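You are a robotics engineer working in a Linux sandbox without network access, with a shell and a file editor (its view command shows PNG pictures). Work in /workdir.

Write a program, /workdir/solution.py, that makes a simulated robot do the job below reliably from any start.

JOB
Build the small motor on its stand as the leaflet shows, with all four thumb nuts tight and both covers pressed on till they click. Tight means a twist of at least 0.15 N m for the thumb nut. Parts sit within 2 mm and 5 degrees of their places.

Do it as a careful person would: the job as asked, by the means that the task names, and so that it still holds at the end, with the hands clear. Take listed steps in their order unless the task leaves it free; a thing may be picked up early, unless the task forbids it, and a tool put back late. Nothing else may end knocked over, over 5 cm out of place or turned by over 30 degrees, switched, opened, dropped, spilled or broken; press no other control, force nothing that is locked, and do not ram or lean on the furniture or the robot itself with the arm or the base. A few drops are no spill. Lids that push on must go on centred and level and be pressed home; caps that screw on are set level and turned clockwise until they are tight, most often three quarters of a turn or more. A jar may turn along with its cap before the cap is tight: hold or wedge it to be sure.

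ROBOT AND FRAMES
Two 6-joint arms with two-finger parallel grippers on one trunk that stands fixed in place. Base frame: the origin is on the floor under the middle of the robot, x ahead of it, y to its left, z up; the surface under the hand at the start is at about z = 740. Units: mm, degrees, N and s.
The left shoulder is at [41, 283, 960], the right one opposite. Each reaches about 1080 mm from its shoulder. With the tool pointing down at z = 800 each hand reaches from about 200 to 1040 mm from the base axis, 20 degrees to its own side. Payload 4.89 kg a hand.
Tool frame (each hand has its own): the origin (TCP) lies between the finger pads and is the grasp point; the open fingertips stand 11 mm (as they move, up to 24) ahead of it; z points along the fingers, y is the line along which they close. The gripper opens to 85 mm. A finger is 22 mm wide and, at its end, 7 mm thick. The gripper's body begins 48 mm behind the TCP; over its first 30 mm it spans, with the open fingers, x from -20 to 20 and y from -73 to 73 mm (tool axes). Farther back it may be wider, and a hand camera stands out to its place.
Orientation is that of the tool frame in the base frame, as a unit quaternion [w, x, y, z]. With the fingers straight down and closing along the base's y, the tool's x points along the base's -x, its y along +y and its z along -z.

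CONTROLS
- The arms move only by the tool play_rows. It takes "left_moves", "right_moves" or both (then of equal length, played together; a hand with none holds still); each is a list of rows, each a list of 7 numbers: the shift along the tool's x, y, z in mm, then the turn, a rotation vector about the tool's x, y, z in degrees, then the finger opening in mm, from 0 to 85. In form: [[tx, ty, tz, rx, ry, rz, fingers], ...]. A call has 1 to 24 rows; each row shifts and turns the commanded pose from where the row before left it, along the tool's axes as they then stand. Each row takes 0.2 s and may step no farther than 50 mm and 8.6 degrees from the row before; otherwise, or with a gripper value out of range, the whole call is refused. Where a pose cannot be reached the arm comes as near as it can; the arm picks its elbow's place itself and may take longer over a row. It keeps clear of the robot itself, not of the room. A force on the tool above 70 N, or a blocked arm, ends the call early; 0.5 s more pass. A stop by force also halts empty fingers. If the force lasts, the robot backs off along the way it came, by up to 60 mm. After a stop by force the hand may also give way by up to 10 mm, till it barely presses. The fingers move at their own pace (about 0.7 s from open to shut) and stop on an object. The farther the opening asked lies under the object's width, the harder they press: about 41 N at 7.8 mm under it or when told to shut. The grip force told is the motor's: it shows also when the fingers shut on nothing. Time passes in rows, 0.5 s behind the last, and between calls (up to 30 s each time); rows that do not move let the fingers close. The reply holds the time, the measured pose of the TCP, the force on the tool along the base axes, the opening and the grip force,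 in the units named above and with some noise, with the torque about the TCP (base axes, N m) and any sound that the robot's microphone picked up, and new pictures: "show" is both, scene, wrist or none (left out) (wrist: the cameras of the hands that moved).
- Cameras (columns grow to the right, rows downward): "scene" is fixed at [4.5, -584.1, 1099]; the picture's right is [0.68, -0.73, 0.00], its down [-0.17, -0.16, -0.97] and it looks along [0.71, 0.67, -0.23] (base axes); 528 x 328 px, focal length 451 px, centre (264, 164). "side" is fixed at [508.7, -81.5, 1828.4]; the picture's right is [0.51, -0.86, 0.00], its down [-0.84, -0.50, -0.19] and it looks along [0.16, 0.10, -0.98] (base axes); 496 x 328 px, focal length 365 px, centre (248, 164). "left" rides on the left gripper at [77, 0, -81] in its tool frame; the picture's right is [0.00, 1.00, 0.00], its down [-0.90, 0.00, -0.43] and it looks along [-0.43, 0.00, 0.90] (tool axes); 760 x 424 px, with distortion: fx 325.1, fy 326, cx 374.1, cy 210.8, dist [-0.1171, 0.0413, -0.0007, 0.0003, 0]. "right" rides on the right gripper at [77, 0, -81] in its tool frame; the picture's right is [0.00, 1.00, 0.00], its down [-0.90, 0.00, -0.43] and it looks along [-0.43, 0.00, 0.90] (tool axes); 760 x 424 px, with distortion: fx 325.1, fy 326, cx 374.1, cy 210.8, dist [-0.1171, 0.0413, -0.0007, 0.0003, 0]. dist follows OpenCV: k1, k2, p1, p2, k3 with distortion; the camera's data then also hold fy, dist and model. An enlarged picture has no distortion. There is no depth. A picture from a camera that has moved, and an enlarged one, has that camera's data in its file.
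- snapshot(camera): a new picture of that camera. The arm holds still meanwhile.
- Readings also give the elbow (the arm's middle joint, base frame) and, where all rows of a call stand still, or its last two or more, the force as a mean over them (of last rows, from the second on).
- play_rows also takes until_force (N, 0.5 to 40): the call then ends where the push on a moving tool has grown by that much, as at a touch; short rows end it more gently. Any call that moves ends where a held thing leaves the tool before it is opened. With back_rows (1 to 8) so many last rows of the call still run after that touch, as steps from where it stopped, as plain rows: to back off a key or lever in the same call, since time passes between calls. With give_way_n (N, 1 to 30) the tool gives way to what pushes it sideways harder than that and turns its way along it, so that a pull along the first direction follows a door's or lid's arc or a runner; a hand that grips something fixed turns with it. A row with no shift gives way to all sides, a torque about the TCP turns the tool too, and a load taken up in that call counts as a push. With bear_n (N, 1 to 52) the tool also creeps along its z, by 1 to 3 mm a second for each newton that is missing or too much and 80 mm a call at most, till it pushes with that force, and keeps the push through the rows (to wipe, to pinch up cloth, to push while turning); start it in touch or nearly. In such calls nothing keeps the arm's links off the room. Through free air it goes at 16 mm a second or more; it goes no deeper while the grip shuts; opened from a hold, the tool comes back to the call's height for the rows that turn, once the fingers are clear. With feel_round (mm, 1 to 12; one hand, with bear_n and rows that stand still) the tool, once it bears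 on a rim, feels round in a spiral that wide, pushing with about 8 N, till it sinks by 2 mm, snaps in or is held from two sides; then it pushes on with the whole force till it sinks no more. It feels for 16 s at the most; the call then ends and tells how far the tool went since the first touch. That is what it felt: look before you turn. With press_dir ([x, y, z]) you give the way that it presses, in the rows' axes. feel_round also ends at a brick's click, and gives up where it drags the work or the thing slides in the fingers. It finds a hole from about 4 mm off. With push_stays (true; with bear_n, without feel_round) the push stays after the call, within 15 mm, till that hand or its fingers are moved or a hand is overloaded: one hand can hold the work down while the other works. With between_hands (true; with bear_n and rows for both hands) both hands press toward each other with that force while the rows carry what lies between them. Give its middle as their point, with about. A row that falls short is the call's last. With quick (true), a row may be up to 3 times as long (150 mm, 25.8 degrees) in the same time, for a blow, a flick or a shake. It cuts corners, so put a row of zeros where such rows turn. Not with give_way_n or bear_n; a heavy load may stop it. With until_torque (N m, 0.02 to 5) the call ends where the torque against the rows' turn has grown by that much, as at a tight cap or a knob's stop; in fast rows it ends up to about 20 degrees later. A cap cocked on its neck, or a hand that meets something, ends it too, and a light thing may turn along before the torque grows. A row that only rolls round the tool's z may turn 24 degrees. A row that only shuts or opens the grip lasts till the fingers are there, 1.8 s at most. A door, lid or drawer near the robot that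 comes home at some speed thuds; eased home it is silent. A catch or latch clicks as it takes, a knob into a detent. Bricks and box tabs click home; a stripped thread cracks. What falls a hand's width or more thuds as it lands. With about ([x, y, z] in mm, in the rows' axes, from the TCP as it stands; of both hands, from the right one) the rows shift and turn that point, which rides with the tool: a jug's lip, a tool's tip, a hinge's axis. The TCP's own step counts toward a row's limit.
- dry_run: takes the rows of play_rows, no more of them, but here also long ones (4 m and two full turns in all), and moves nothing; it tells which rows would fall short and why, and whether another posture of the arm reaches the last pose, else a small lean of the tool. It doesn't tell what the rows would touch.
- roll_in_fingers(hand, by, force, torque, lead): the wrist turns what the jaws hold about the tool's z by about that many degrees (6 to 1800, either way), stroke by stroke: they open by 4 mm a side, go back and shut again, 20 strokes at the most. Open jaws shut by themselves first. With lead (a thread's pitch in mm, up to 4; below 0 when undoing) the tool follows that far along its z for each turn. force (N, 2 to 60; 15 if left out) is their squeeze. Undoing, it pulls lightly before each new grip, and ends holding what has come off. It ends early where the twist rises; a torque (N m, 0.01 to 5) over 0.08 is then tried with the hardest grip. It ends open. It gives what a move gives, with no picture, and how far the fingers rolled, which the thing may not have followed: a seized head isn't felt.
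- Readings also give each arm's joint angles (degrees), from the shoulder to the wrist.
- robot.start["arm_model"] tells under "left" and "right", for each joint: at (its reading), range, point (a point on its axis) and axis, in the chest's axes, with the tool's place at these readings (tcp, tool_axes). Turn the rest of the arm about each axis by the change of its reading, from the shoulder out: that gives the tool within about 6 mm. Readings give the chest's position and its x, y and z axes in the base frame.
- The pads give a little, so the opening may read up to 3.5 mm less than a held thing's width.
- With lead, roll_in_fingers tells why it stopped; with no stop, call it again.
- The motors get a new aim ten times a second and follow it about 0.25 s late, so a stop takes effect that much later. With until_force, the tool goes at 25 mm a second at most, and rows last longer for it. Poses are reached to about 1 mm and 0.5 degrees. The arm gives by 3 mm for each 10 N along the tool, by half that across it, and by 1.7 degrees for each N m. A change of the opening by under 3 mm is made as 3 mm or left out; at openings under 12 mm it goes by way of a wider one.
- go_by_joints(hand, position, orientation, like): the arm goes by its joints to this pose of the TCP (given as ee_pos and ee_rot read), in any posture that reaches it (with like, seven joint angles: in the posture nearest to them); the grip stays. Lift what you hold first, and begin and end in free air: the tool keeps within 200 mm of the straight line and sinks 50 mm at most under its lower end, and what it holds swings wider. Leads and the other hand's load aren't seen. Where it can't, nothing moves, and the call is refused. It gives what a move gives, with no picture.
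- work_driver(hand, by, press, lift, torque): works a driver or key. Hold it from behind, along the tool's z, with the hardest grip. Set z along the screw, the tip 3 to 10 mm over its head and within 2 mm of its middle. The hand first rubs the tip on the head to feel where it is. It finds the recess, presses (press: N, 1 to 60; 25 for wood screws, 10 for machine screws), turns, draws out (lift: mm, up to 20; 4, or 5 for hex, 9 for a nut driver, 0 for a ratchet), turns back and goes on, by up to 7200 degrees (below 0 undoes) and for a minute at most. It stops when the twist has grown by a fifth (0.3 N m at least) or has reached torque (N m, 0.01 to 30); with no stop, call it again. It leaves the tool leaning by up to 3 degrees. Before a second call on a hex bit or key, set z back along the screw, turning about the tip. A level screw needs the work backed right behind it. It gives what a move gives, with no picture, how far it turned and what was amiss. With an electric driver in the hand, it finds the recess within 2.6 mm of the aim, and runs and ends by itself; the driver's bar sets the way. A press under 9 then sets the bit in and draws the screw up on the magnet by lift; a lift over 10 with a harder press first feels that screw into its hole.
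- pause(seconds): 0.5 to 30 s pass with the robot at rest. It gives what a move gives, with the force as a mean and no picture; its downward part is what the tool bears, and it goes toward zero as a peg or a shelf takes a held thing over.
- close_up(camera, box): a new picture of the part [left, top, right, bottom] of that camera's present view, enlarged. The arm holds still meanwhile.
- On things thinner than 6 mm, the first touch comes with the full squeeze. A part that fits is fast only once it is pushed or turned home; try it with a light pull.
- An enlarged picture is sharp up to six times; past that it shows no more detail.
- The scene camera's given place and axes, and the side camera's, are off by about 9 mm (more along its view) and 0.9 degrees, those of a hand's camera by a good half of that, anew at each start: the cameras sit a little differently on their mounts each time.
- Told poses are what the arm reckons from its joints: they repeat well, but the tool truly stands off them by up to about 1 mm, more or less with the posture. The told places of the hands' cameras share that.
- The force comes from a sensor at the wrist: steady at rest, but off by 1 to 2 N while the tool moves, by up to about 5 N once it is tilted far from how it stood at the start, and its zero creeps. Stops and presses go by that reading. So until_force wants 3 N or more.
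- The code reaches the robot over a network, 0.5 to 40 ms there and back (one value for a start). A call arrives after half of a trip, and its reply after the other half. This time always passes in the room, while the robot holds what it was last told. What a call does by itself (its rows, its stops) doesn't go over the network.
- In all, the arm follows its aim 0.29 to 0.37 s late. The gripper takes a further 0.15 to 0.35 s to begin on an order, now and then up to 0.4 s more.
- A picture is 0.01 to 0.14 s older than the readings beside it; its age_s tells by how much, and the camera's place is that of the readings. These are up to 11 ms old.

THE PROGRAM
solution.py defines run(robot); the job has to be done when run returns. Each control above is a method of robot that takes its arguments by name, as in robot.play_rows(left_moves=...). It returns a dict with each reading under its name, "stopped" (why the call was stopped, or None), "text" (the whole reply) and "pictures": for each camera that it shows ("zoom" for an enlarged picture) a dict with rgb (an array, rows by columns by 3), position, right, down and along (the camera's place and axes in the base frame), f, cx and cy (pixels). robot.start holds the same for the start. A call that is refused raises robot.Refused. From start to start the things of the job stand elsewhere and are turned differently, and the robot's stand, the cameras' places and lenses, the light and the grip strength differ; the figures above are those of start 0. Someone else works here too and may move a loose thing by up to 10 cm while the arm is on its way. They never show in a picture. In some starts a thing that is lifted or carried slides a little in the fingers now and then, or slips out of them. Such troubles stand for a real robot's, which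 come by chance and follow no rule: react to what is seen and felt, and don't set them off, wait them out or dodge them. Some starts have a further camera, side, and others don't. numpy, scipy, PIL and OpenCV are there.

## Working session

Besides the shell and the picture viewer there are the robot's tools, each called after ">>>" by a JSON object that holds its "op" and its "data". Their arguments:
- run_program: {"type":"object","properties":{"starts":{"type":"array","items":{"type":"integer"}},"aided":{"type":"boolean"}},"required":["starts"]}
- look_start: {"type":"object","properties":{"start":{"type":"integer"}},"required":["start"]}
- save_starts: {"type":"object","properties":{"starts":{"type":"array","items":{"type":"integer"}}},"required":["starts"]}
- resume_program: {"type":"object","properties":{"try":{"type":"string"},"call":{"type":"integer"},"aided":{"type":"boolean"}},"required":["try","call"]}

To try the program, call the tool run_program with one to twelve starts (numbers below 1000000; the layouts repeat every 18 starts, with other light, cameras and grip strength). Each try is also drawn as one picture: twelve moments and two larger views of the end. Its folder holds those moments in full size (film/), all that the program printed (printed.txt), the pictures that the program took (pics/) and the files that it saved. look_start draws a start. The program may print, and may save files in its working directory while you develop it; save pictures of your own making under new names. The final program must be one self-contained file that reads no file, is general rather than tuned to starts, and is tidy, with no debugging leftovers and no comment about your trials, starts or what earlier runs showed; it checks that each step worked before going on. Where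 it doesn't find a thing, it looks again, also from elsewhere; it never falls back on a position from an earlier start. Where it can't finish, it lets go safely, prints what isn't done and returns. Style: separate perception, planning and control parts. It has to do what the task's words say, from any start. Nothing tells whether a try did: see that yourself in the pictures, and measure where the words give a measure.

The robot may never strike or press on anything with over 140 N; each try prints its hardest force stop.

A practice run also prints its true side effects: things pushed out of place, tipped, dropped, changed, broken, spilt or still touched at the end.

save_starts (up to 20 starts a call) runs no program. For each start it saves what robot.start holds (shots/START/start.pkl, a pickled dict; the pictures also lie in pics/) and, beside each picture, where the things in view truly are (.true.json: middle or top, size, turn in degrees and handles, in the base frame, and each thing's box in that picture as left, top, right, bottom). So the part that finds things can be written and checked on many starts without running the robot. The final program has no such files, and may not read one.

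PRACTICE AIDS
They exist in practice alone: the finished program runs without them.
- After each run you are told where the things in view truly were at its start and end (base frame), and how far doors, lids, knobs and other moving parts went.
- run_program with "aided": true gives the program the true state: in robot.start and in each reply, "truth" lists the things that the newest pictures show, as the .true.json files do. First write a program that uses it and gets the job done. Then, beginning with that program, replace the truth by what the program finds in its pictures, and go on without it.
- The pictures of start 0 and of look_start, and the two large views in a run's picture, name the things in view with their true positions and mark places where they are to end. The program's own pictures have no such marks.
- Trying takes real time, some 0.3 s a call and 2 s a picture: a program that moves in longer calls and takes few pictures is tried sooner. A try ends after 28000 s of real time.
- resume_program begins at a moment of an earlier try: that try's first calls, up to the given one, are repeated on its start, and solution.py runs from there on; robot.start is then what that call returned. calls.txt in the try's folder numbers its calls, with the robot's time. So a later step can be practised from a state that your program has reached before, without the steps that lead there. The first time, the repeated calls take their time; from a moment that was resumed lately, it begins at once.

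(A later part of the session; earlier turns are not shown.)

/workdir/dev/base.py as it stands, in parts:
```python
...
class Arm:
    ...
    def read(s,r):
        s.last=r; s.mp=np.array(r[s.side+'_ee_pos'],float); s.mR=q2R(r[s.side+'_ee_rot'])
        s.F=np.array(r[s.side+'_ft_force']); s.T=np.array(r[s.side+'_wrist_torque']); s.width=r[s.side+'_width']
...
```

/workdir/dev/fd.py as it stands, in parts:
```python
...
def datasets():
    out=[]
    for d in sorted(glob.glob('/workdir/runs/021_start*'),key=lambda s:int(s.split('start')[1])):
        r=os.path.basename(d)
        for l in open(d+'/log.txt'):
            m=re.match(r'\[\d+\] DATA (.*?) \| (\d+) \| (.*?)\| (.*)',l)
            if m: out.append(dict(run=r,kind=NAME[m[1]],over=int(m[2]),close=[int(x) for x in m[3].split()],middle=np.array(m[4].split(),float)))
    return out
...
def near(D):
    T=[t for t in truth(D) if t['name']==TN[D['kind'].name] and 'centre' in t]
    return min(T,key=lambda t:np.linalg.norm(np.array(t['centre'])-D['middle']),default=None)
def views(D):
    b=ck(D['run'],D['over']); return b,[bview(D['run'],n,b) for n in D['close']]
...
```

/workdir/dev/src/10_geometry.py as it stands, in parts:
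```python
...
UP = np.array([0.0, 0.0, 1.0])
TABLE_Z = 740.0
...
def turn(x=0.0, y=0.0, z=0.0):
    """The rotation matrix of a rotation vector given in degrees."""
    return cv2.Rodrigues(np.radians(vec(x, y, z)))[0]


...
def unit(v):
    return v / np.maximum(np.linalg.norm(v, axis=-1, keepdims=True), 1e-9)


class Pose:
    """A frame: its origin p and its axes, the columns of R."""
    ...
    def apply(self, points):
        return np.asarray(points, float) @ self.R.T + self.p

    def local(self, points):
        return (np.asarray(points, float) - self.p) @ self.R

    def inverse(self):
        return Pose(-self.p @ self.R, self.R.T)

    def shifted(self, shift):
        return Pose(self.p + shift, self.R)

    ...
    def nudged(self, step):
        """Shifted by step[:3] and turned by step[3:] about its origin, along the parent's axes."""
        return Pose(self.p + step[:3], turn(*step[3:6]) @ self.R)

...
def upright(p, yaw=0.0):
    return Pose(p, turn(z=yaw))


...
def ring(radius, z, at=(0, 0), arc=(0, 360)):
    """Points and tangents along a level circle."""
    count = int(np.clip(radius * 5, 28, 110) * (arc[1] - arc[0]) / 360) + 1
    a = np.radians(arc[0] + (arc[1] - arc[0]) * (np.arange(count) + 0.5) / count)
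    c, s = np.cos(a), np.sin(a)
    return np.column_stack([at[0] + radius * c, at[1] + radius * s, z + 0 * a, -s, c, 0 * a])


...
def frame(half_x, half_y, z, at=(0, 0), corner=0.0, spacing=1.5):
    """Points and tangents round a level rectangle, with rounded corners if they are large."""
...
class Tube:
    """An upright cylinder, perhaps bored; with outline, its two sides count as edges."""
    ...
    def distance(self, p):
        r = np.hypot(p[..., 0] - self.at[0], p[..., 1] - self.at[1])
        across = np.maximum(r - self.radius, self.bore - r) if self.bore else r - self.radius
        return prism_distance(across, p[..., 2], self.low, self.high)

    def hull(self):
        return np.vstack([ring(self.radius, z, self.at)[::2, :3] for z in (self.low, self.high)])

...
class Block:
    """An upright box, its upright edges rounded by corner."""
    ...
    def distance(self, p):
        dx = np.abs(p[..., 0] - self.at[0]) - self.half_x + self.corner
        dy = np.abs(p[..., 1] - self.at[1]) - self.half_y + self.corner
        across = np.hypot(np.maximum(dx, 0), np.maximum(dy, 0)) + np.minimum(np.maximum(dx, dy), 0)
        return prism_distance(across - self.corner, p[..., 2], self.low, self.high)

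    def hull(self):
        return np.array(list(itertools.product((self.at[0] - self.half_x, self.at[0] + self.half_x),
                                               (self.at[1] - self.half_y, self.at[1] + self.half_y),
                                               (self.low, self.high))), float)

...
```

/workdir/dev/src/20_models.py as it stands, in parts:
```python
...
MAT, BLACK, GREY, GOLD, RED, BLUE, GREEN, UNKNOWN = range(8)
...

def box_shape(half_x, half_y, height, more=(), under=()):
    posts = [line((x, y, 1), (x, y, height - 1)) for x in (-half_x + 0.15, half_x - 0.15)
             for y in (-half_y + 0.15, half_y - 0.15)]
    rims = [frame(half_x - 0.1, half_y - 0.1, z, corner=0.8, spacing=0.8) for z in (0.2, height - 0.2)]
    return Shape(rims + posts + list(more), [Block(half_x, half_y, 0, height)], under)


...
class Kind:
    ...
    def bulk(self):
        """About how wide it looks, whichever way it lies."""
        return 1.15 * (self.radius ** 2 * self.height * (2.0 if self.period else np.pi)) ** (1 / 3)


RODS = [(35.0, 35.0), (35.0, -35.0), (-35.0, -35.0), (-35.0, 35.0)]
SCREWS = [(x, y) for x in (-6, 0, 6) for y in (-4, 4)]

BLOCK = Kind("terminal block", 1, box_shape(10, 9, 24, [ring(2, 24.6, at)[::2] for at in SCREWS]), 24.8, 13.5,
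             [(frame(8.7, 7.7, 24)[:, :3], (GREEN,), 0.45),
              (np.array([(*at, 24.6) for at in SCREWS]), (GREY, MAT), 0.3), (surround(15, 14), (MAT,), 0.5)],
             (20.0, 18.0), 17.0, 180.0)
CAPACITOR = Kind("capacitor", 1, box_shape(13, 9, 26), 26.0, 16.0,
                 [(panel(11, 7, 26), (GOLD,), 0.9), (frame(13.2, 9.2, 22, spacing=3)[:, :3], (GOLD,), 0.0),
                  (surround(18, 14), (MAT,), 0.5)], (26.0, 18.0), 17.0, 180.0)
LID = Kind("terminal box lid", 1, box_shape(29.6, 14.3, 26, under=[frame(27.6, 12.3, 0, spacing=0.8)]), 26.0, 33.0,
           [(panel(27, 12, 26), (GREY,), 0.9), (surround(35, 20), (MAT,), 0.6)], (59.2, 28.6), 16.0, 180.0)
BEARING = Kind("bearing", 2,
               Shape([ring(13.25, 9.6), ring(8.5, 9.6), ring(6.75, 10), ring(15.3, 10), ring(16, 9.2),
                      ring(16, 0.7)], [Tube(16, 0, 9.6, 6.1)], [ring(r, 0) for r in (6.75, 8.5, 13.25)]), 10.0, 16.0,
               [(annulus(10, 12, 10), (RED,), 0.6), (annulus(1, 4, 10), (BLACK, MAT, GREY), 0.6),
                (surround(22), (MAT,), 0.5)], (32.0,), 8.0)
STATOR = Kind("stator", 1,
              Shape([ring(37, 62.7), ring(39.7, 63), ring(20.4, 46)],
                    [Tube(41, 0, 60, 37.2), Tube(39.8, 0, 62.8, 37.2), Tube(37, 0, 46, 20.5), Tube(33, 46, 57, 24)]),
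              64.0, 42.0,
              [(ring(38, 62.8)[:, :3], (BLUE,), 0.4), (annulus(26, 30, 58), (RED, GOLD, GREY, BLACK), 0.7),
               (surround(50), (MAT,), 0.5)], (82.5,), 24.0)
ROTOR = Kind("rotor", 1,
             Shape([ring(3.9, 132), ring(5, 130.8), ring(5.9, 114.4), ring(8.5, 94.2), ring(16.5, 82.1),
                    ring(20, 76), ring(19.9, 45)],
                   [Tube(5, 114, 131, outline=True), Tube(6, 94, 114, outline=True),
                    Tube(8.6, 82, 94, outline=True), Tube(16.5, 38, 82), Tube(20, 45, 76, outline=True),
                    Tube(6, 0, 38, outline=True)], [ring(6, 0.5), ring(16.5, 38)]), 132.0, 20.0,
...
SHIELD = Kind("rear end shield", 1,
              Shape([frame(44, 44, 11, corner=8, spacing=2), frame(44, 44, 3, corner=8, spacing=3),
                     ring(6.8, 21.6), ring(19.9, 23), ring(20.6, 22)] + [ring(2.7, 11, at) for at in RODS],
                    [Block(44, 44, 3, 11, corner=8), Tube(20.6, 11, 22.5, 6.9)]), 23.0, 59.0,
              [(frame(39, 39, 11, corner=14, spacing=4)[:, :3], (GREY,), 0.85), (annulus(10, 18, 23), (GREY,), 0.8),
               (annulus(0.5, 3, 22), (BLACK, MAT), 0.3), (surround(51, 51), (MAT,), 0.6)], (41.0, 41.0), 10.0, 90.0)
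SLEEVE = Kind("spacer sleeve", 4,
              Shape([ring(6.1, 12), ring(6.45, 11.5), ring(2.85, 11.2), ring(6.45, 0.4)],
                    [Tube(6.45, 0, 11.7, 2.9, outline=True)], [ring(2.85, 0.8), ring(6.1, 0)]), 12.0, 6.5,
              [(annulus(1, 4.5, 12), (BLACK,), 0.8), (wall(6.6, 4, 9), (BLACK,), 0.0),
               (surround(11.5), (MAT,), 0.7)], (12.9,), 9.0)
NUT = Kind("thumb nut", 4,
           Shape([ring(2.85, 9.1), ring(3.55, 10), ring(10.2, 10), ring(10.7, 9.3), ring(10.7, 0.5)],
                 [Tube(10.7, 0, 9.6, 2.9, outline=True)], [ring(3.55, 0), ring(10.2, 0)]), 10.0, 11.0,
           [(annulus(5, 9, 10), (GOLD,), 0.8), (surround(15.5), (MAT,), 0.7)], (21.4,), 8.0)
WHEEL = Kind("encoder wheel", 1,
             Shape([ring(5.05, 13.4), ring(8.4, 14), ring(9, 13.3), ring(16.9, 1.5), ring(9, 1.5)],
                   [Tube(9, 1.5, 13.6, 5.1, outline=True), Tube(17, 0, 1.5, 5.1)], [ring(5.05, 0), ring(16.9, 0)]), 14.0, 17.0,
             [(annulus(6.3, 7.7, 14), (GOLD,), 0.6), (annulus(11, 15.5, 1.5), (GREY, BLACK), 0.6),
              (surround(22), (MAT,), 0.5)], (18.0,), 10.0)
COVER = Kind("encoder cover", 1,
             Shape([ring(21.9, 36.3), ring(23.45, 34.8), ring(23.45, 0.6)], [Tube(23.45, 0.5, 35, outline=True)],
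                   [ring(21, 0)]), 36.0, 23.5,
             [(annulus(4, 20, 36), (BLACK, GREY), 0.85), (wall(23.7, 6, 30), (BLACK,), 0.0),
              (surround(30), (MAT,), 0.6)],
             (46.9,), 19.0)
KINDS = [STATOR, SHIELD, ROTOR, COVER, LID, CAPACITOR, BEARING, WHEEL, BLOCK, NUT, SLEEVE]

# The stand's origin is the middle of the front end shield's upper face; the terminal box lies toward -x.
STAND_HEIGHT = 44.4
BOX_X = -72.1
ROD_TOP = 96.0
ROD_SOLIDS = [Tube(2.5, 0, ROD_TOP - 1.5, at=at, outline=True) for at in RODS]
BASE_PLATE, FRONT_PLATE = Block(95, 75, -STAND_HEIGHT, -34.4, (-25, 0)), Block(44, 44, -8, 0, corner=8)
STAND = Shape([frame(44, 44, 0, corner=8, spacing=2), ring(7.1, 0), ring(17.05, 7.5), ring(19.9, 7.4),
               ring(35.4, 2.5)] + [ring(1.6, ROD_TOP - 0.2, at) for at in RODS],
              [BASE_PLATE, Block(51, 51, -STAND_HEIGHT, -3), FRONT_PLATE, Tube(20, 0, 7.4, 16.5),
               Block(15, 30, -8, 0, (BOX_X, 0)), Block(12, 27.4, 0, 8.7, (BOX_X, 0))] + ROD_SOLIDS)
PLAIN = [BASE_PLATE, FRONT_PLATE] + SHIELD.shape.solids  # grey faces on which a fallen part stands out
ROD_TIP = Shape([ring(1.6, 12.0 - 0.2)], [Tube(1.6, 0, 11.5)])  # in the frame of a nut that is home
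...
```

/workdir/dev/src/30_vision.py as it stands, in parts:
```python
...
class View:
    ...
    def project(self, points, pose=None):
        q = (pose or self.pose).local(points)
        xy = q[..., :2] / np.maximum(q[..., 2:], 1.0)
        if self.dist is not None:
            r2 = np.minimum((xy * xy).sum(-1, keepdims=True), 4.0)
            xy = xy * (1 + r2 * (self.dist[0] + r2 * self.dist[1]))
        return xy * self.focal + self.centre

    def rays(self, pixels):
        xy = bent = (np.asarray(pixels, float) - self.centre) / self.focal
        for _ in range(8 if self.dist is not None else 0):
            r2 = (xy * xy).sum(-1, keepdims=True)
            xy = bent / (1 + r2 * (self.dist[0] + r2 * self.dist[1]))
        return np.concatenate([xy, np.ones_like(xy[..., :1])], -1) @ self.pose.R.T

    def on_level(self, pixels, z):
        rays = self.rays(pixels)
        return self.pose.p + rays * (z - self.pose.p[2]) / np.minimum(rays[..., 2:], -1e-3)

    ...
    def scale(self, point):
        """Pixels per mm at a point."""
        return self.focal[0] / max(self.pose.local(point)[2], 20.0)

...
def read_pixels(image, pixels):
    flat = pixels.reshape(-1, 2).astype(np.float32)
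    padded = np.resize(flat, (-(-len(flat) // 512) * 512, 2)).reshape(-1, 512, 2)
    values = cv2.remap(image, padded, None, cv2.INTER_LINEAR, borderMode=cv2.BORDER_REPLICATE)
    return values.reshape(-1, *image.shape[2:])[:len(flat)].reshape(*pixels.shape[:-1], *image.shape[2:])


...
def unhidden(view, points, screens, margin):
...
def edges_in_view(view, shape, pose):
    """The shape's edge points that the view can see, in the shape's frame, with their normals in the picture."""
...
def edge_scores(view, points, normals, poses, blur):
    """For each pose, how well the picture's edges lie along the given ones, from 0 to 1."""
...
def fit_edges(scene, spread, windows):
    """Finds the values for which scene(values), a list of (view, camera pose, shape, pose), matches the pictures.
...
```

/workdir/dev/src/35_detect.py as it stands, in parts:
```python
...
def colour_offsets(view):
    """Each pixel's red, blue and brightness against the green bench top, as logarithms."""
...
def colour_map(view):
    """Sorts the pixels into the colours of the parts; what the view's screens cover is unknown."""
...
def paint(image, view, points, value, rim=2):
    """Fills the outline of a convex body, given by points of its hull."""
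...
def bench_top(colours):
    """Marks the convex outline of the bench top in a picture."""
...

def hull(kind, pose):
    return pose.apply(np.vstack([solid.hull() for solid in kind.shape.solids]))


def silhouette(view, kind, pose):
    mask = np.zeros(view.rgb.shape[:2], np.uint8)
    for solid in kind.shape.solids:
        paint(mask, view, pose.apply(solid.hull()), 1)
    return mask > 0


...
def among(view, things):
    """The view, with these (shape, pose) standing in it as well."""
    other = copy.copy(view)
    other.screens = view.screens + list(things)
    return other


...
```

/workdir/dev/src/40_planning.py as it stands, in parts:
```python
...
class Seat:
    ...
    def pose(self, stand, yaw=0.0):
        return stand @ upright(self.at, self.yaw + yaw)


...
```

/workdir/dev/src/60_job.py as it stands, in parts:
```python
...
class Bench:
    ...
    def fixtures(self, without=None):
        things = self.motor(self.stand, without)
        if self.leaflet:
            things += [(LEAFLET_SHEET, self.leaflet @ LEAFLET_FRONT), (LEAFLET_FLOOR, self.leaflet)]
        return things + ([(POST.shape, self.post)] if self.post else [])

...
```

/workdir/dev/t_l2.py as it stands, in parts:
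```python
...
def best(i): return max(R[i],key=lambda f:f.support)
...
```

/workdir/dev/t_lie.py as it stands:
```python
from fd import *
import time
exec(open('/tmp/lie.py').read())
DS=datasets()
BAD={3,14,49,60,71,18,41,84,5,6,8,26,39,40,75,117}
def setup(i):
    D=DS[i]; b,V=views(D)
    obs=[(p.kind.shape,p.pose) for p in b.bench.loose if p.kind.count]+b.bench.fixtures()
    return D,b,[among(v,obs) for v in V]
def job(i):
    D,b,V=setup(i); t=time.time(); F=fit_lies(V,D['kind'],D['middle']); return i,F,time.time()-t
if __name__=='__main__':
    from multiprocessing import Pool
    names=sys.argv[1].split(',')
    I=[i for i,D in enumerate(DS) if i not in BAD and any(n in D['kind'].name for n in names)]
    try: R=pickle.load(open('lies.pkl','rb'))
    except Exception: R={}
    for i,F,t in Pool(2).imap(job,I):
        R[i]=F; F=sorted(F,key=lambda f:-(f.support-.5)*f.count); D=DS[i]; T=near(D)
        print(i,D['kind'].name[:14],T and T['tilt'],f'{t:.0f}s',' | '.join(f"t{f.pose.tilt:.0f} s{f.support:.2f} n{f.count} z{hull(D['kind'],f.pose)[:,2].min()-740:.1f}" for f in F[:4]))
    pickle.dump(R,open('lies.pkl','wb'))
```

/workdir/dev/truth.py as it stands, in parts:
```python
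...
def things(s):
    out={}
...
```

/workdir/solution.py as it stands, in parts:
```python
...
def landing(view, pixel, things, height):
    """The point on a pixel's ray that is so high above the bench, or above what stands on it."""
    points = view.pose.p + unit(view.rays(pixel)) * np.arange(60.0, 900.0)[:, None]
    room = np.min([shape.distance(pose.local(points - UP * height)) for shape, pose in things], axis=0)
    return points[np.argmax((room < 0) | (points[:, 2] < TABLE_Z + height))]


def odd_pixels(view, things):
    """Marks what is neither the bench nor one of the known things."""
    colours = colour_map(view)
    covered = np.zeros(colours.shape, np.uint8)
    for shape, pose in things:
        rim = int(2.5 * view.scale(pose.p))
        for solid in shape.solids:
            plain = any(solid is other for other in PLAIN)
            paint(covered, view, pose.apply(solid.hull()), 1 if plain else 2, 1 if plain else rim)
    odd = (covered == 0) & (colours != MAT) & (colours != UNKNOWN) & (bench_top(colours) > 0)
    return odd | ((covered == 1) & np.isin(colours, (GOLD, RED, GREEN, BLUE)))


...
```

View /workdir/v/m.png

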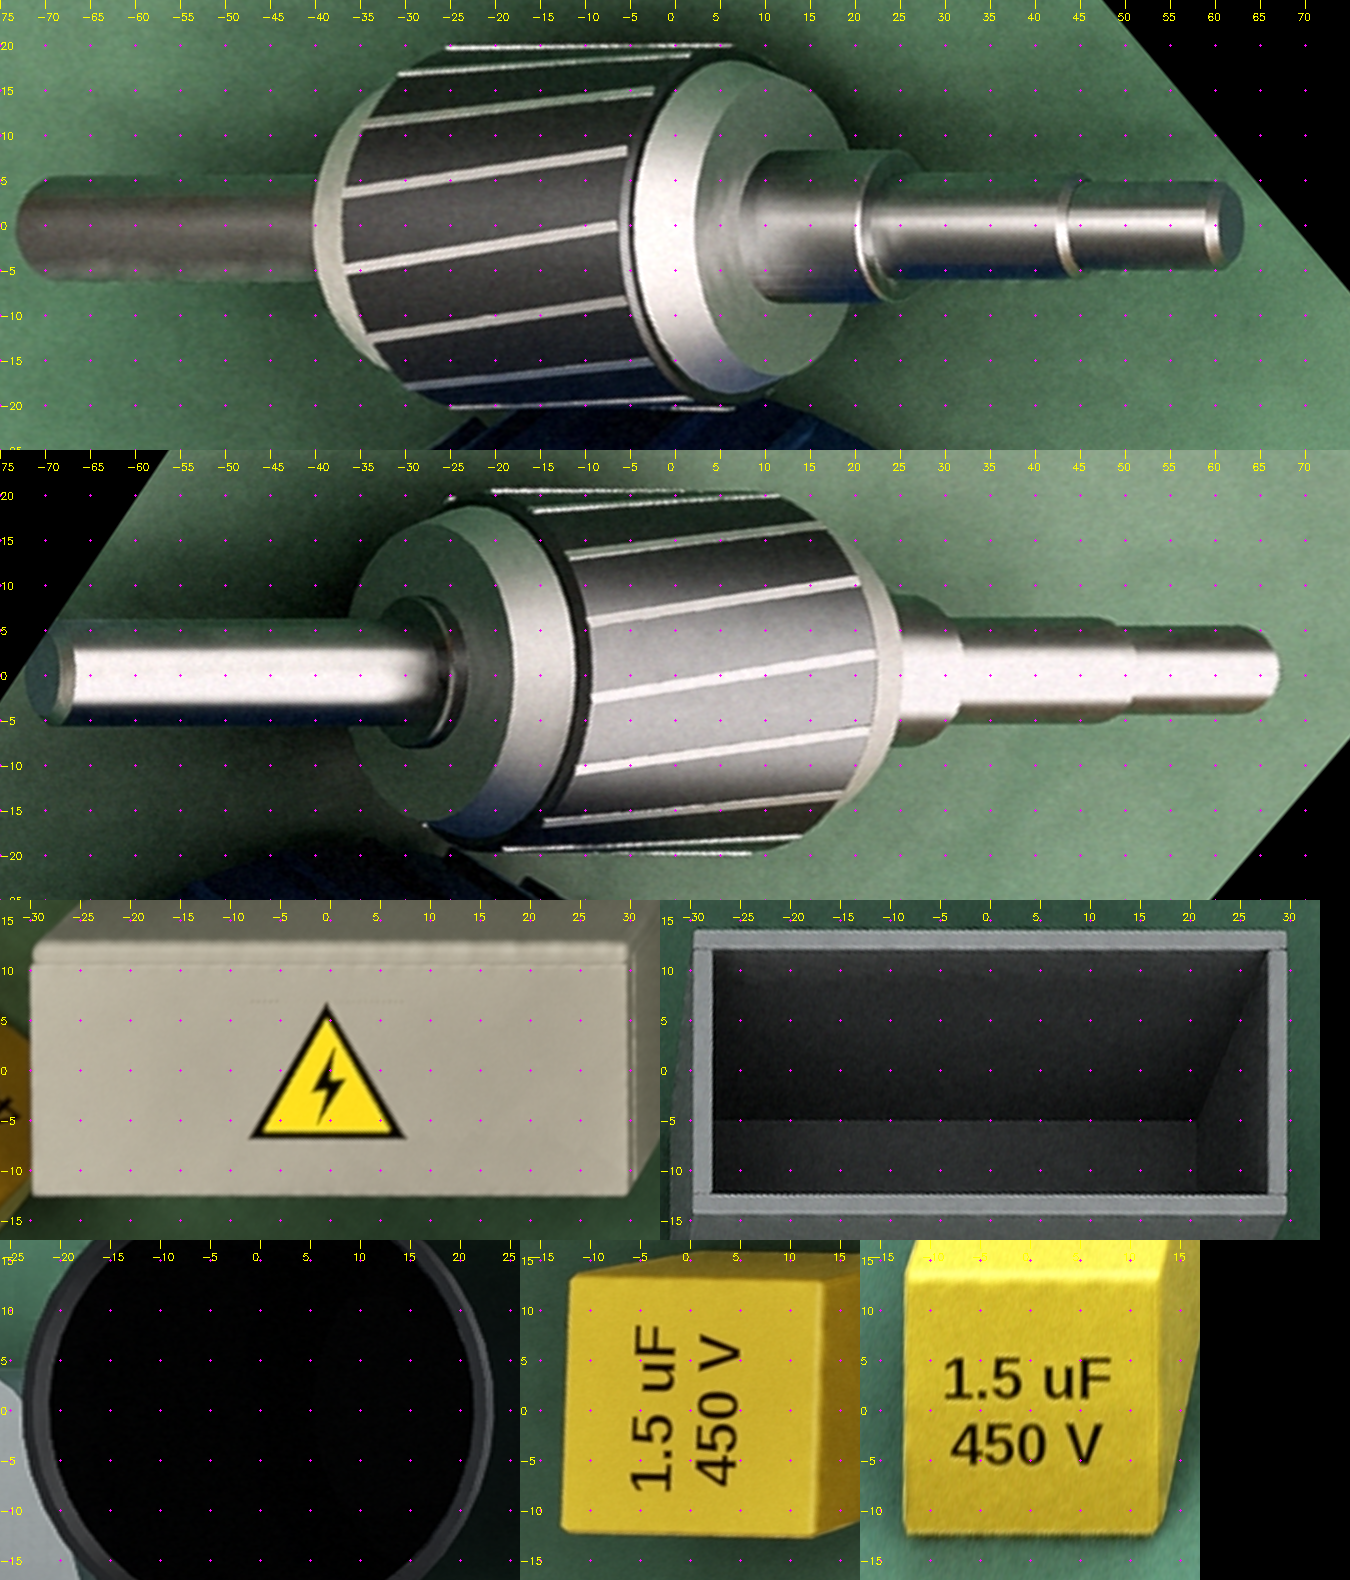

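```bash
cd /workdir/dev; cat > ed.py <<'E'
def sub(f,a,b,n=1):
    f='/workdir/dev/src/'+[x for x in __import__('os').listdir('/workdir/dev/src') if x.startswith(f)][0]
    s=open(f).read(); assert s.count(a)>=1,(f,a); assert n==0 or s.count(a)==n,(f,a,s.count(a)); open(f,'w').write(s.replace(a,b))
E
python - <<'E'
from ed import sub
sub('20','''Tube(8.6, 82, 94, outline=True), Tube(16.5, 38, 82), Tube(20, 45, 76, outline=True),
                    Tube(6, 0, 38, outline=True)], [ring(6, 0.5), ring(16.5, 38)]), 132.0''','''Tube(8.6, 82, 94, outline=True), Tube(16.5, 41, 82), Tube(20, 45, 76, outline=True),
                    Tube(6, 0, 40, outline=True)], [ring(6, 1), ring(8.5, 39.5), ring(16.5, 40.5)]), 132.0''')
sub('20','under=[frame(27.6, 12.3, 0, spacing=0.8)]','under=[frame(27.7, 12.3, 0, spacing=1.5)]')
sub('20','[ring(21, 0)]), 36.0','[ring(21.1, 0)]), 36.0')
E
cat > /tmp/marks.py <<'E'
def mark(face, half_u, half_v, is_dark):
    u, v = (a.ravel() for a in np.meshgrid(np.arange(-half_u, half_u + 0.1, 0.6), np.arange(-half_v, half_v + 0.1, 0.6)))
    return face.apply(np.column_stack([u, v, 0 * u])), face.R[:, 2], is_dark(u, v)

def on_both_sides(half_y, half_u, half_v, is_dark):
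    return [mark(upright((0, 0, 13), yaw) @ Pose((0, -half_y, 0), turn(x=90)), half_u, half_v, is_dark) for yaw in (0, 180)]

WORDS = [(-7.3, 1.3, 3.1), (-2.4, 1.5, 3.1), (4.75, 3.45, 3.1), (-3.2, 4.7, -3.4), (5.4, 1.8, -3.4)]
MARKS = {
    CAPACITOR: on_both_sides(9, 9.6, 6.6, lambda u, v: np.any([(abs(u - a) < w) & (abs(v - b) < 2.1) for a, w, b in WORDS], 0)),
    LID: on_both_sides(14.3, 8.4, 7.2, lambda u, v: (v > -6.8) & (abs(u) < (6.7 - v) * 0.58)),
    BLOCK: [mark(Pose((0, 0, 24.4)), 8.4, 6.6, lambda u, v: np.all([np.hypot(u - a, v - b) > 2 for a, b in SCREWS], 0))],
    COVER: [(np.vstack([ring(r, 0)[:, :3] for r in (19.5, 22.3)]), -UP, np.arange(2 * 111) < 111)]}
MARKS[COVER] = [(np.vstack([ring(22.3, 0)[:, :3] * k for k in (0.87, 1)]), -UP, np.repeat([True, False], len(ring(22.3, 0))))]

def marks_seen(views, kind, pose):
    found = []
    for view, (points, normal, dark) in itertools.product(views, MARKS.get(kind, [])):
        points = pose.apply(points)
        facing = unit(view.pose.p - points.mean(0)) @ pose.R @ normal
        if facing > 0.2 and unhidden(view, points[::9], view.screens, 0).mean() > 0.8:
            tones = read_pixels(view.tones(0.45 * view.scale(pose.p)), view.project(points))
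            tones = np.column_stack([tones, tones[:, 0] - tones[:, 1]]) if kind is BLOCK else tones
            like = (tones[~dark].mean(0) - tones[dark].mean(0)) * np.std(dark) / (tones.std(0) + 0.05)
            found.append((facing, like.max()))
    return found
E
cat > t_l3.py <<'E'
from t_lie import *
exec(open('/tmp/marks.py').read())
R=pickle.load(open('lies.pkl','rb'))
for i in sorted(R,key=lambda i:DS[i]['kind'].name):
    k=DS[i]['kind']
    if k in MARKS:
        D,b,V=setup(i); top=max(f.support for f in R[i])
        print(i,k.name[:12],' | '.join(f"t{f.pose.tilt:.0f} s{f.support:.2f} "+','.join(f'{l:.2f}' for a,l in marks_seen(V,k,f.pose)) for f in sorted(R[i],key=lambda f:-f.support)[:5] if f.support>top-.25))
E
python t_l3.py
```

```text
24 capacitor t90 s0.82 0.01,0.03 | t90 s0.81 0.04,0.03 | t180 s0.79 0.38,0.29 | t0 s0.76 0.71,0.70
37 capacitor t180 s0.91 0.35,0.25 | t90 s0.90 0.03,-0.01 | t90 s0.90 0.04,-0.00 | t0 s0.88 0.73,0.62
90 capacitor t89 s0.55 0.00,0.15,0.07 | t90 s0.55 0.41,0.32,0.31 | t90 s0.55 0.56,0.54,0.75 | t91 s0.54 0.03,0.13,-0.02 | t172 s0.37 -0.13,0.02
102 capacitor t90 s0.84 0.02,0.03 | t90 s0.84 0.02,0.05 | t179 s0.81 0.33,0.33 | t1 s0.80 0.71,0.70
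113 capacitor t90 s0.83 0.07,0.06 | t90 s0.82 0.05,-0.01 | t179 s0.79 0.30,0.35 | t1 s0.78 0.73,0.69
2 encoder cove t16 s0.72  | t164 s0.70 0.93,0.84,0.92
12 encoder cove t0 s0.68  | t180 s0.64 0.94,0.95,0.94
23 encoder cove t0 s0.71  | t179 s0.68 0.95,0.94,0.95
35 encoder cove t1 s0.52  | t180 s0.50 0.51,-0.65,-0.57
47 encoder cove t156 s0.68 0.83,0.79,0.70 | t22 s0.47 
59 encoder cove t179 s0.49 0.92,0.87,0.92 | t1 s0.44  | t92 s0.26 0.18,0.23
70 encoder cove t0 s0.63  | t179 s0.62 0.96,0.94,0.95
79 encoder cove t180 s0.64 0.95,0.97,0.96 | t0 s0.64 
88 encoder cove t1 s0.50  | t179 s0.49 0.93,0.84,0.91 | t89 s0.25 0.15
101 encoder cove t159 s0.49 0.86,0.94,0.79 | t18 s0.44  | t97 s0.28 0.27,0.19 | t85 s0.27 0.12
112 encoder cove t15 s0.64  | t166 s0.63 0.92,0.94,0.71
124 encoder cove t0 s0.58  | t180 s0.50 0.27,-0.68,0.15
13 terminal blo t178 s0.55  | t2 s0.53 0.69,0.84,0.68 | t176 s0.42  | t3 s0.33 0.11,-0.05,0.10 | t99 s0.33 0.02
36 terminal blo t90 s0.72 0.72 | t89 s0.59 -0.12 | t89 s0.54 -0.02,-0.05 | t90 s0.51 0.02,-0.01 | t92 s0.49 0.01
48 terminal blo t1 s0.74 0.85,0.83,0.86 | t179 s0.70 
80 terminal blo t90 s0.65 0.71 | t89 s0.60 0.01 | t89 s0.49 -0.08 | t88 s0.45 -0.05 | t178 s0.44 
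89 terminal blo t89 s0.66 0.59 | t90 s0.59 0.01 | t177 s0.55  | t89 s0.55 -0.10 | t90 s0.50 -0.07
125 terminal blo t179 s0.67  | t173 s0.45  | t3 s0.45 0.38,0.84,0.25
1 terminal box t91 s0.81 0.92,0.82,0.81 | t89 s0.59 0.15,0.12,0.23
34 terminal box t90 s0.59 0.65,0.60,0.86 | t1 s0.50 -0.44,0.39,-0.43 | t92 s0.49 0.31,0.23,0.18 | t179 s0.35 0.41,-0.42
46 terminal box t180 s0.70 0.79,0.49,0.54 | t4 s0.48 0.48,0.31,0.56 | t93 s0.47 0.30,-0.27,-0.06
58 terminal box t1 s0.70 0.83,0.88 | t87 s0.56 0.18,-0.02,-0.19 | t179 s0.46 0.14,0.12
69 terminal box t91 s0.72 0.86,0.77,0.83 | t91 s0.61 0.19,0.27,0.17
100 terminal box t1 s0.63 0.85,0.89 | t87 s0.49 -0.06,0.15,0.03 | t89 s0.46 0.03,-0.02,0.03 | t179 s0.43 0.12,0.10
111 terminal box t180 s0.77 0.85,0.85 | t1 s0.69 0.36,0.31
123 terminal box t90 s0.60 0.83,0.86,0.85 | t91 s0.57 0.27,0.14,0.18 | t0 s0.52 -0.45,0.36 | t177 s0.47 0.40,-0.42
```

```bash
cd /workdir/dev; python - <<'E'
from ed import sub
sub('20','''def box_shape(''','''def mark(face, half_u, half_v, is_dark):
    """Points over a patterned face, the way it looks, and which of the points are dark."""
    u, v = np.mgrid[-half_u:half_u + 0.1:0.6, -half_v:half_v + 0.1:0.6].reshape(2, -1)
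    return face.apply(np.column_stack([u, v, 0 * u])), face.R[:, 2], is_dark(u, v)


def side_marks(half_y, half_u, half_v, is_dark):
    """The same pattern in the middle of both long faces of a box 26 mm high."""
    faces = [upright((0, 0, 13), yaw) @ Pose((0, -half_y, 0), turn(x=90)) for yaw in (0, 180)]
    return [mark(face, half_u, half_v, is_dark) for face in faces]


def box_shape(''')
sub('20','''KINDS = [STATOR, SHIELD, ROTOR, COVER, LID, CAPACITOR, BEARING, WHEEL, BLOCK, NUT, SLEEVE]
''','''KINDS = [STATOR, SHIELD, ROTOR, COVER, LID, CAPACITOR, BEARING, WHEEL, BLOCK, NUT, SLEEVE]
EITHER_WAY_UP = (BEARING, SLEEVE, NUT)

# What tells a fallen part's top from its foot: screws, the words of a label, a warning sign, an open mouth.
WORDS = [(-7.3, 3.1, 1.3), (-2.4, 3.1, 1.5), (4.75, 3.1, 3.45), (-3.2, -3.4, 4.7), (5.4, -3.4, 1.8)]
COVER_RIM = ring(22.3, 0)[:, :3]
MARKS = {
    BLOCK: [mark(Pose(UP * 24.4), 8.4, 6.6, lambda u, v: np.all([np.hypot(u - a, v - b) > 2 for a, b in SCREWS], 0))],
    CAPACITOR: side_marks(9, 9.6, 6.6,
                          lambda u, v: np.any([(abs(u - a) < half) & (abs(v - b) < 2.1) for a, b, half in WORDS], 0)),
    LID: side_marks(14.3, 8.4, 7.2, lambda u, v: (v > -6.8) & (abs(u) < 0.58 * (6.7 - v))),
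    COVER: [(np.vstack([0.87 * COVER_RIM, COVER_RIM]), -UP, np.repeat([True, False], len(COVER_RIM)))]}
''')
sub('20','''        return 1.15 * (self.radius ** 2 * self.height * (2.0 if self.period else np.pi)) ** (1 / 3)
''','''        return 1.15 * (self.radius ** 2 * self.height * (2.0 if self.period else np.pi)) ** (1 / 3)

    @property
    def middle(self):
        return UP * self.height / 2

    @functools.cached_property
    def corners(self):
        return np.vstack([solid.hull() for solid in self.shape.solids])

    def around(self, middle, R):
        """The pose, turned by R, that has the part's middle at this point."""
        return Pose(middle - R @ self.middle, R)

    def lowest(self, pose):
        return pose.apply(self.corners)[:, 2].min()
''')
sub('35','''def hull(kind, pose):
    return pose.apply(np.vstack([solid.hull() for solid in kind.shape.solids]))
''','''def hull(kind, pose):
    return pose.apply(kind.corners)
''')
sub('20','''BASE_PLATE, FRONT_PLATE = Block(95, 75, -STAND_HEIGHT, -34.4, (-25, 0)), Block(44, 44, -8, 0, corner=8)
''','''BASE_PLATE, FRONT_PLATE = Block(95, 75, -STAND_HEIGHT, -34.4, (-25, 0)), Block(44, 44, -8, 0, corner=8)
BOLTS = [Tube(6, -34.4, -30.5, at=(x, y)) for x in (-110, 60) for y in (-65, 65)]
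''')
sub('20','''Block(12, 27.4, 0, 8.7, (BOX_X, 0))] + ROD_SOLIDS)''','''Block(12, 27.4, 0, 8.7, (BOX_X, 0))] + ROD_SOLIDS + BOLTS)''')
sub('20','''PLAIN = [BASE_PLATE, FRONT_PLATE] + SHIELD.shape.solids  # grey faces on which a fallen part stands out''','''PLAIN = [BASE_PLATE, FRONT_PLATE, SHIELD.shape.solids[0]]  # on their tops a fallen part stands out''')
E
cat > src/36_fallen.py <<'E'


# =================================================================================================
# Perception: parts that have fallen
# =================================================================================================

def landing(view, pixel, things, height):
    """The point on a pixel's ray that is so high above the bench, or above what stands on it."""
    points = view.pose.p + unit(view.rays(pixel)) * np.arange(60.0, 1200.0)[:, None]
    room = np.min([shape.distance(pose.local(points - UP * height)) for shape, pose in things], axis=0)
    return points[np.argmax((room < 0) | (points[:, 2] < TABLE_Z + height))]


def odd_pixels(view, things):
    """Marks what is neither the bench nor one of the known things."""
    colours, light = colour_map(view), colour_offsets(view)[2]
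    solids = sorted(((solid, pose) for shape, pose in things for solid in shape.solids),
                    key=lambda thing: thing[1].apply(thing[0].hull())[:, 2].max())
    covered = np.zeros(colours.shape, np.uint8)
    for number, (solid, pose) in enumerate(solids, 2):
        paint(covered, view, pose.apply(solid.hull()), 1, int(2 * view.scale(pose.p)) + 1)
        if any(solid is other for other in PLAIN):
            top = frame(solid.half_x - 3, solid.half_y - 3, solid.high, solid.at, solid.corner, 8)[:, :3]
            paint(covered, view, pose.apply(top), number, 1)
    odd = (covered == 0) & (colours != MAT) & (bench_top(colours) > 0)
    for number in np.unique(covered[covered > 1]):
        face = covered == number
        odd |= face & (np.isin(colours, (GOLD, RED, GREEN, BLUE)) | (abs(light - np.median(light[face])) > 0.8))
    return odd & (colours != UNKNOWN)


def strays(view, things, kind):
    """The middles of the odd blobs in a picture that may be a part of this kind, the likeliest first."""
    scale = view.focal[0] / (view.pose.p[2] - TABLE_Z)
    odd, colours = odd_pixels(view, things).astype(np.uint8), colour_map(view)
    for operation, size in ((cv2.MORPH_OPEN, 2.0), (cv2.MORPH_CLOSE, 3.0), (cv2.MORPH_OPEN, 4.0)):
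        odd = cv2.morphologyEx(odd, operation, cv2.getStructuringElement(cv2.MORPH_ELLIPSE, (int(size * scale) + 1,) * 2))
    _, labels, stats, centres = cv2.connectedComponentsWithStats(odd)
    found = []
    for number, centre in enumerate(centres[1:], 1):
        size = np.sqrt(stats[number, cv2.CC_STAT_AREA]) / view.scale(view.on_level(centre, TABLE_Z)) / kind.bulk
        share = np.isin(colours[labels == number], kind.patches[0][1]).mean()
        if 0.4 < size < 1.9 and (share > 0.04 or kind is WHEEL):
            found.append((abs(np.log(size)) - share, landing(view, centre, things, 0.35 * kind.bulk)))
    return [middle for _, middle in sorted(found, key=lambda f: f[0])]


def lies(kind):
    """The ways in which a part may come to rest, as turns from upright; upside down looks much like upright."""
    if kind.period:
        return [turn(), turn(x=90), turn(y=90)]
    return [turn(y=tilt) for tilt in ((0, 124, 180) if kind is WHEEL else (0, 90))]


def sweep(view, shape, pose, shifts, step):
    """How well a shape's edges match the picture with its pose shifted by each of the shifts."""
    across = np.linalg.svd((pose.p - view.pose.p)[None])[2][1:]
    cells, back = np.unique(np.round(shifts @ across.T / step), axis=0, return_inverse=True)
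    points, normals = edges_in_view(view, shape, pose)
    if len(points) < 12:
        return np.zeros(len(shifts))
    poses = [pose.shifted(step * cell @ across) for cell in cells]
    return edge_scores(view, points, normals, poses, 0.55 * step)[back.ravel()]


def rough_poses(views, kind, middle, step):
    """For each lie, the poses round a point whose edges match all views best."""
    reach = 9 + kind.bulk / 4
    grid = np.mgrid[-reach:reach:0.7 * step, -reach:reach:0.7 * step, -13:13:0.7 * step].reshape(3, -1).T
    shifts, swing = grid[np.linalg.norm(grid, axis=1) < reach], 110 * step / np.hypot(kind.radius, kind.height / 2)
    for lie in lies(kind):
        span, found = kind.period or 360.0 * (abs(lie[2, 2]) < 0.9), []
        for yaw in np.linspace(0, span, int(span / swing) + 1, endpoint=False):
            pose = kind.around(middle, turn(z=yaw) @ lie)
            scores = sum(sweep(view, kind.shape, pose, shifts, step) for view in views)
            scores[kind.lowest(pose) + shifts[:, 2] < TABLE_Z - 2 - step / 2] = 0
            found.append((scores.max(), pose.shifted(shifts[scores.argmax()])))
        scores = np.array([score for score, _ in found])
        peaks = np.flatnonzero((scores >= np.roll(scores, 1)) & (scores >= np.roll(scores, -1)))
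        yield from (found[k][1] for k in peaks[np.argsort(-scores[peaks])[:2]] if scores[k] > 0)


def fit_freely(views, kind, guess, step):
    """Refines a part's place and lie."""
    middle = Pose(guess.apply(kind.middle))
    fit = fit_edges(lambda x: [(v, v.pose, kind.shape, middle.nudged(x) @ middle.inverse() @ guess) for v in views],
                    (3, 3, 3, 8, 8, 8), np.geomspace(1.5 * step, 0.6, 6))
    fit.pose = middle.nudged(fit.values) @ middle.inverse() @ guess
    return fit


def look_alikes(kind, pose):
    """The poses in which the part takes up about the same room as in this one."""
    size = np.ptp(kind.corners, axis=0)
    turns = Rotation.create_group("O").as_matrix() if kind.period else [turn(), turn(x=180)]
    return [kind.around(pose.apply(kind.middle), pose.R @ R) for R in turns
            if np.abs(np.abs(R) @ size - size).max() < 3 and (R[:, 0].sum() > 0 or not kind.period)]


def marks_match(views, kind, pose):
    """How well the part's marks show where this pose puts them, up to 1; 0.4 if none would show."""
    matches = []
    for view, (points, normal, dark) in itertools.product(views, MARKS.get(kind, [])):
        points = pose.apply(points)
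        facing = unit(view.pose.p - points.mean(0)) @ pose.R @ normal
        if facing > 0.2 and unhidden(view, points[::9], view.screens, 0.0).mean() > 0.8:
            tones = read_pixels(view.tones(0.45 * view.scale(pose.p)), view.project(points))
            matches.append(max((tones[~dark].mean(0) - tones[dark].mean(0)) * dark.std() / (tones.std(0) + 0.05)))
    return np.mean(matches) if matches else 0.4


def fit_fallen(views, kind, middle):
    """How a part lies near a point, from views of it from several sides; None if there is nothing to fit."""
    step = np.clip(kind.bulk / 10, 1.3, 3.0)
    fits = [fit_freely(views, kind, pose, step) for pose in rough_poses(views, kind, middle, step)]
    for fit in sorted(fits, key=lambda f: -f.support)[:2]:
        fits += [fit_freely(views, kind, pose, step / 2) for pose in look_alikes(kind, fit.pose)]
    return max(fits, key=lambda f: f.support + 0.7 * marks_match(views, kind, f.pose), default=None)
E
cat > t_lie.py <<'E'
from fd import *
import time
DS=datasets()
BAD={3,14,49,60,71,18,41,84,5,6,8,26,39,40,75,117}
def setup(i):
    D=DS[i]; b,V=views(D)
    obs=[(p.kind.shape,p.pose) for p in b.bench.loose if p.kind.count]+b.bench.fixtures()
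    return D,b,[among(v,obs) for v in V]
def job(i):
    D,b,V=setup(i); t=time.time(); f=fit_fallen(V,D['kind'],D['middle']); k=D['kind']
    sh=[np.isin(colour_map(v)[silhouette(v,k,f.pose)],k.patches[0][1]).mean() for v in V]
    return i,f,marks_match(V,k,f.pose),np.mean(sh),time.time()-t
if __name__=='__main__':
    from multiprocessing import Pool
    names=sys.argv[1].split(',')
    I=sorted([i for i,D in enumerate(DS) if any(n in D['kind'].name for n in names)],key=lambda i:DS[i]['kind'].name)
    try: R=pickle.load(open('lies2.pkl','rb'))
    except Exception: R={}
    last=None
    for i,f,m,sh,t in Pool(2).imap(job,I):
        R[i]=f; D=DS[i]; T=near(D); k=D['kind']
        if k is not last: print('\n'+k.name,f'{t:.0f}s'); last=k
        e=T and np.linalg.norm(f.pose.apply(k.middle)-T['centre'])
        print(f" [{i}{'BAD' if i in BAD else ''} {T['tilt'] if T else '?'}>{f.pose.tilt:.0f} e{e or 0:.0f} s{f.support:.2f} m{m:.2f} c{sh:.2f} z{k.lowest(f.pose)-740:.1f}]",end='')
    pickle.dump(R,open('lies2.pkl','wb'))
E
export OMP_NUM_THREADS=1 OPENBLAS_NUM_THREADS=1; time python t_lie.py ""
```

```text
bearing 5s
 [7 0>180 e2 s0.88 m0.40 c0.29 z1.3] [18BAD ?>170 e0 s0.33 m0.40 c0.00 z30.5] [29 ?>0 e0 s0.70 m0.40 c0.29 z-0.7] [41BAD ?>88 e0 s0.22 m0.40 c0.00 z-1.9] [54 ?>0 e0 s0.94 m0.40 c0.29 z0.7] [65 0>5 e2 s0.48 m0.40 c0.30 z-3.3] [74 180>0 e1 s0.77 m0.40 c0.29 z-0.3] [84BAD 180>95 e50 s0.18 m0.40 c0.00 z4.2] [95 ?>1 e0 s0.58 m0.40 c0.29 z-0.0] [107 0>179 e2 s0.80 m0.40 c0.29 z-0.7] [118 0>176 e1 s0.63 m0.40 c0.31 z-1.9] [129 0>0 e1 s0.78 m0.40 c0.29 z-0.3]
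capacitor 6s
 [14BAD ?>90 e0 s0.32 m0.22 c0.00 z32.3] [24 0>0 e1 s0.75 m0.71 c0.90 z0.9] [37 0>0 e2 s0.89 m0.67 c0.87 z-1.0] [49BAD 90>89 e840 s0.33 m0.28 c0.00 z32.9] [71BAD 90>88 e458 s0.20 m0.40 c0.00 z20.0] [90 90>90 e2 s0.56 m0.62 c0.90 z0.9] [102 0>1 e1 s0.83 m0.71 c0.88 z0.3] [113 0>1 e1 s0.78 m0.72 c0.89 z-0.8]
encoder cover 6s
 [2 ?>163 e0 s0.71 m0.89 c0.81 z1.5] [12 ?>180 e0 s0.69 m0.94 c0.88 z0.7] [23 ?>179 e0 s0.70 m0.94 c0.95 z1.1] [35 ?>0 e0 s0.61 m0.40 c0.93 z1.0] [47 ?>156 e0 s0.66 m0.76 c0.81 z1.7] [59 ?>179 e0 s0.50 m0.91 c0.96 z0.4] [70 ?>179 e0 s0.65 m0.95 c0.88 z-0.5] [79 180>179 e0 s0.64 m0.95 c0.92 z0.7] [88 ?>180 e0 s0.58 m0.87 c0.87 z2.3] [101 ?>160 e0 s0.56 m0.80 c0.79 z1.4] [112 ?>166 e0 s0.58 m0.86 c0.74 z0.7] [124 ?>0 e0 s0.58 m0.40 c0.90 z1.0]
encoder wheel 4s
 [4 0>0 e2 s0.86 m0.40 c0.32 z1.0] [25 0>0 e1 s0.85 m0.40 c0.32 z1.1] [38 124>124 e1 s0.66 m0.40 c0.23 z0.5] [50 0>0 e1 s0.90 m0.40 c0.31 z1.0] [61 0>1 e1 s0.71 m0.40 c0.32 z0.7] [91 0>0 e1 s0.86 m0.40 c0.33 z-0.6] [103 0>0 e1 s0.77 m0.40 c0.32 z0.7] [114 0>0 e1 s0.83 m0.40 c0.32 z0.5]
rear end shield 8s
 [9 0>0 e2 s0.70 m0.40 c0.86 z4.2] [20 ?>0 e0 s0.79 m0.40 c0.88 z3.9] [31 ?>0 e0 s0.73 m0.40 c0.88 z4.6] [43 ?>0 e0 s0.49 m0.40 c0.88 z4.4] [56 ?>0 e0 s0.80 m0.40 c0.87 z4.5] [67 0>0 e2 s0.55 m0.40 c0.87 z4.0] [76 0>1 e3 s0.61 m0.40 c0.87 z4.2] [86 ?>0 e0 s0.69 m0.40 c0.87 z3.6] [97 ?>0 e0 s0.56 m0.40 c0.87 z5.0] [109 0>0 e2 s0.74 m0.40 c0.86 z3.8] [120 ?>0 e0 s0.67 m0.40 c0.85 z3.3] [131 0>0 e3 s0.51 m0.40 c0.86 z4.8]
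rotor 18s
 [0 92>92 e1 s0.65 m0.40 c0.52 z-1.1] [11 91>91 e2 s0.53 m0.40 c0.46 z-0.9] [22 90>91 e2 s0.52 m0.40 c0.50 z-1.5] [33 90>90 e1 s0.66 m0.40 c0.39 z-1.1] [45 89>89 e2 s0.53 m0.40 c0.39 z-1.0] [57 90>90 e1 s0.59 m0.40 c0.45 z-0.7] [68 90>90 e1 s0.54 m0.40 c0.52 z-1.1] [78 91>91 e2 s0.57 m0.40 c0.49 z-1.6] [87 90>90 e2 s0.56 m0.40 c0.49 z-1.4] [99 89>89 e1 s0.60 m0.40 c0.43 z-1.5] [110 90>90 e0 s0.66 m0.40 c0.49 z-0.4] [122 90>90 e3 s0.54 m0.40 c0.48 z-1.8]
spacer sleeve 2s
 [5BAD 0>87 e105 s0.61 m0.40 c0.00 z30.9] [6BAD 0>91 e151 s0.35 m0.40 c0.11 z-1.0] [15 ?>89 e0 s0.78 m0.40 c0.89 z-0.1] [17 ?>0 e0 s0.92 m0.40 c0.88 z0.6] [26BAD 0>90 e131 s0.47 m0.40 c0.00 z39.2] [28 ?>91 e0 s0.86 m0.40 c0.89 z0.7] [40BAD ?>90 e0 s0.44 m0.40 c0.00 z39.7] [51 180>1 e1 s0.86 m0.40 c0.87 z1.1] [53 90>90 e1 s0.76 m0.40 c0.90 z0.4] [62 90>90 e2 s0.55 m0.40 c0.85 z0.2] [64 180>4 e1 s0.55 m0.40 c0.86 z0.1] [72 180>2 e3 s0.69 m0.40 c0.85 z1.0] [73 90>90 e3 s0.72 m0.40 c0.87 z1.0] [81 90>90 e1 s0.85 m0.40 c0.88 z-0.1] [83 180>1 e2 s0.83 m0.40 c0.69 z-1.3] [92 0>179 e2 s0.61 m0.40 c0.86 z1.7] [94 0>179 e2 s0.56 m0.40 c0.85 z1.7] [104 90>91 e1 s0.74 m0.40 c0.87 z-0.1] [106 180>3 e1 s0.73 m0.40 c0.85 z0.2] [115 0>179 e1 s0.73 m0.40 c0.88 z0.5] [117BAD 0>90 e97 s0.68 m0.40 c0.00 z30.2] [126 180>179 e2 s0.76 m0.40 c0.80 z1.4] [128 90>90 e1 s0.80 m0.40 c0.87 z0.4]
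stator 5s
 [10 0>180 e1 s0.87 m0.40 c0.43 z0.3] [21 ?>180 e0 s0.75 m0.40 c0.43 z0.6] [32 ?>180 e0 s0.75 m0.40 c0.47 z0.0] [44 ?>180 e0 s0.80 m0.40 c0.40 z-0.3] [77 0>180 e2 s0.90 m0.40 c0.46 z-0.0] [98 ?>180 e0 s0.81 m0.40 c0.49 z-0.1] [121 ?>0 e0 s0.74 m0.40 c0.39 z-0.0] [132 0>180 e1 s0.70 m0.40 c0.42 z0.4]
terminal block 6s
 [3BAD 90>90 e1418 s0.32 m0.40 c0.00 z28.7] [13 0>2 e2 s0.53 m0.66 c0.56 z0.0] [36 90>90 e2 s0.74 m0.74 c0.66 z-1.3] [48 0>1 e2 s0.75 m0.74 c0.61 z0.3] [60BAD 90>86 e589 s0.38 m0.40 c0.00 z43.1] [80 90>90 e2 s0.69 m0.70 c0.76 z-1.4] [89 90>89 e2 s0.68 m0.41 c0.74 z-1.7] [125 0>1 e1 s0.67 m0.66 c0.66 z0.5]
terminal box lid 14s
 [1 ?>91 e0 s0.80 m0.85 c0.44 z-1.2] [34 ?>90 e0 s0.58 m0.65 c0.54 z-0.4] [46 ?>180 e0 s0.70 m0.61 c0.37 z-0.7] [58 ?>1 e0 s0.72 m0.85 c0.64 z-1.2] [69 ?>90 e0 s0.71 m0.77 c0.64 z-1.1] [100 ?>1 e0 s0.65 m0.87 c0.69 z-1.3] [111 ?>180 e0 s0.73 m0.85 c0.32 z-0.9] [123 ?>89 e0 s0.62 m0.80 c0.64 z-0.6]
thumb nut 3s
 [8BAD 180>92 e162 s0.33 m0.40 c0.00 z30.7] [16 ?>1 e0 s0.88 m0.40 c0.65 z0.4] [19 ?>0 e0 s0.82 m0.40 c0.63 z0.5] [27 ?>1 e0 s0.87 m0.40 c0.66 z1.1] [30 ?>0 e0 s0.89 m0.40 c0.67 z1.2] [39BAD 0>90 e129 s0.39 m0.40 c0.00 z30.4] [42 ?>2 e0 s0.61 m0.40 c0.63 z0.5] [52 180>1 e1 s0.82 m0.40 c0.31 z10.8] [55 ?>90 e0 s0.81 m0.40 c0.53 z1.2] [63 180>3 e1 s0.60 m0.40 c0.64 z-0.0] [66 180>1 e2 s0.62 m0.40 c0.62 z0.5] [75BAD 0>87 e165 s0.55 m0.40 c0.00 z20.6] [82 174>176 e21 s0.42 m0.40 c0.56 z3.9] [85 ?>0 e0 s0.81 m0.40 c0.64 z0.1] [93 180>0 e2 s0.62 m0.40 c0.64 z1.7] [96 ?>1 e0 s0.68 m0.40 c0.72 z1.1] [105 180>0 e1 s0.77 m0.40 c0.62 z0.6] [108 0>0 e1 s0.75 m0.40 c0.62 z-0.2] [116 180>1 e1 s0.69 m0.40 c0.62 z0.2] [119 ?>0 e0 s0.75 m0.40 c0.64 z0.1] [127 180>0 e2 s0.80 m0.40 c0.62 z1.0] [130 180>0 e2 s0.74 m0.40 c0.61 z0.8]
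real	7m0.335s
user	13m50.131s
sys	0m3.577s
```

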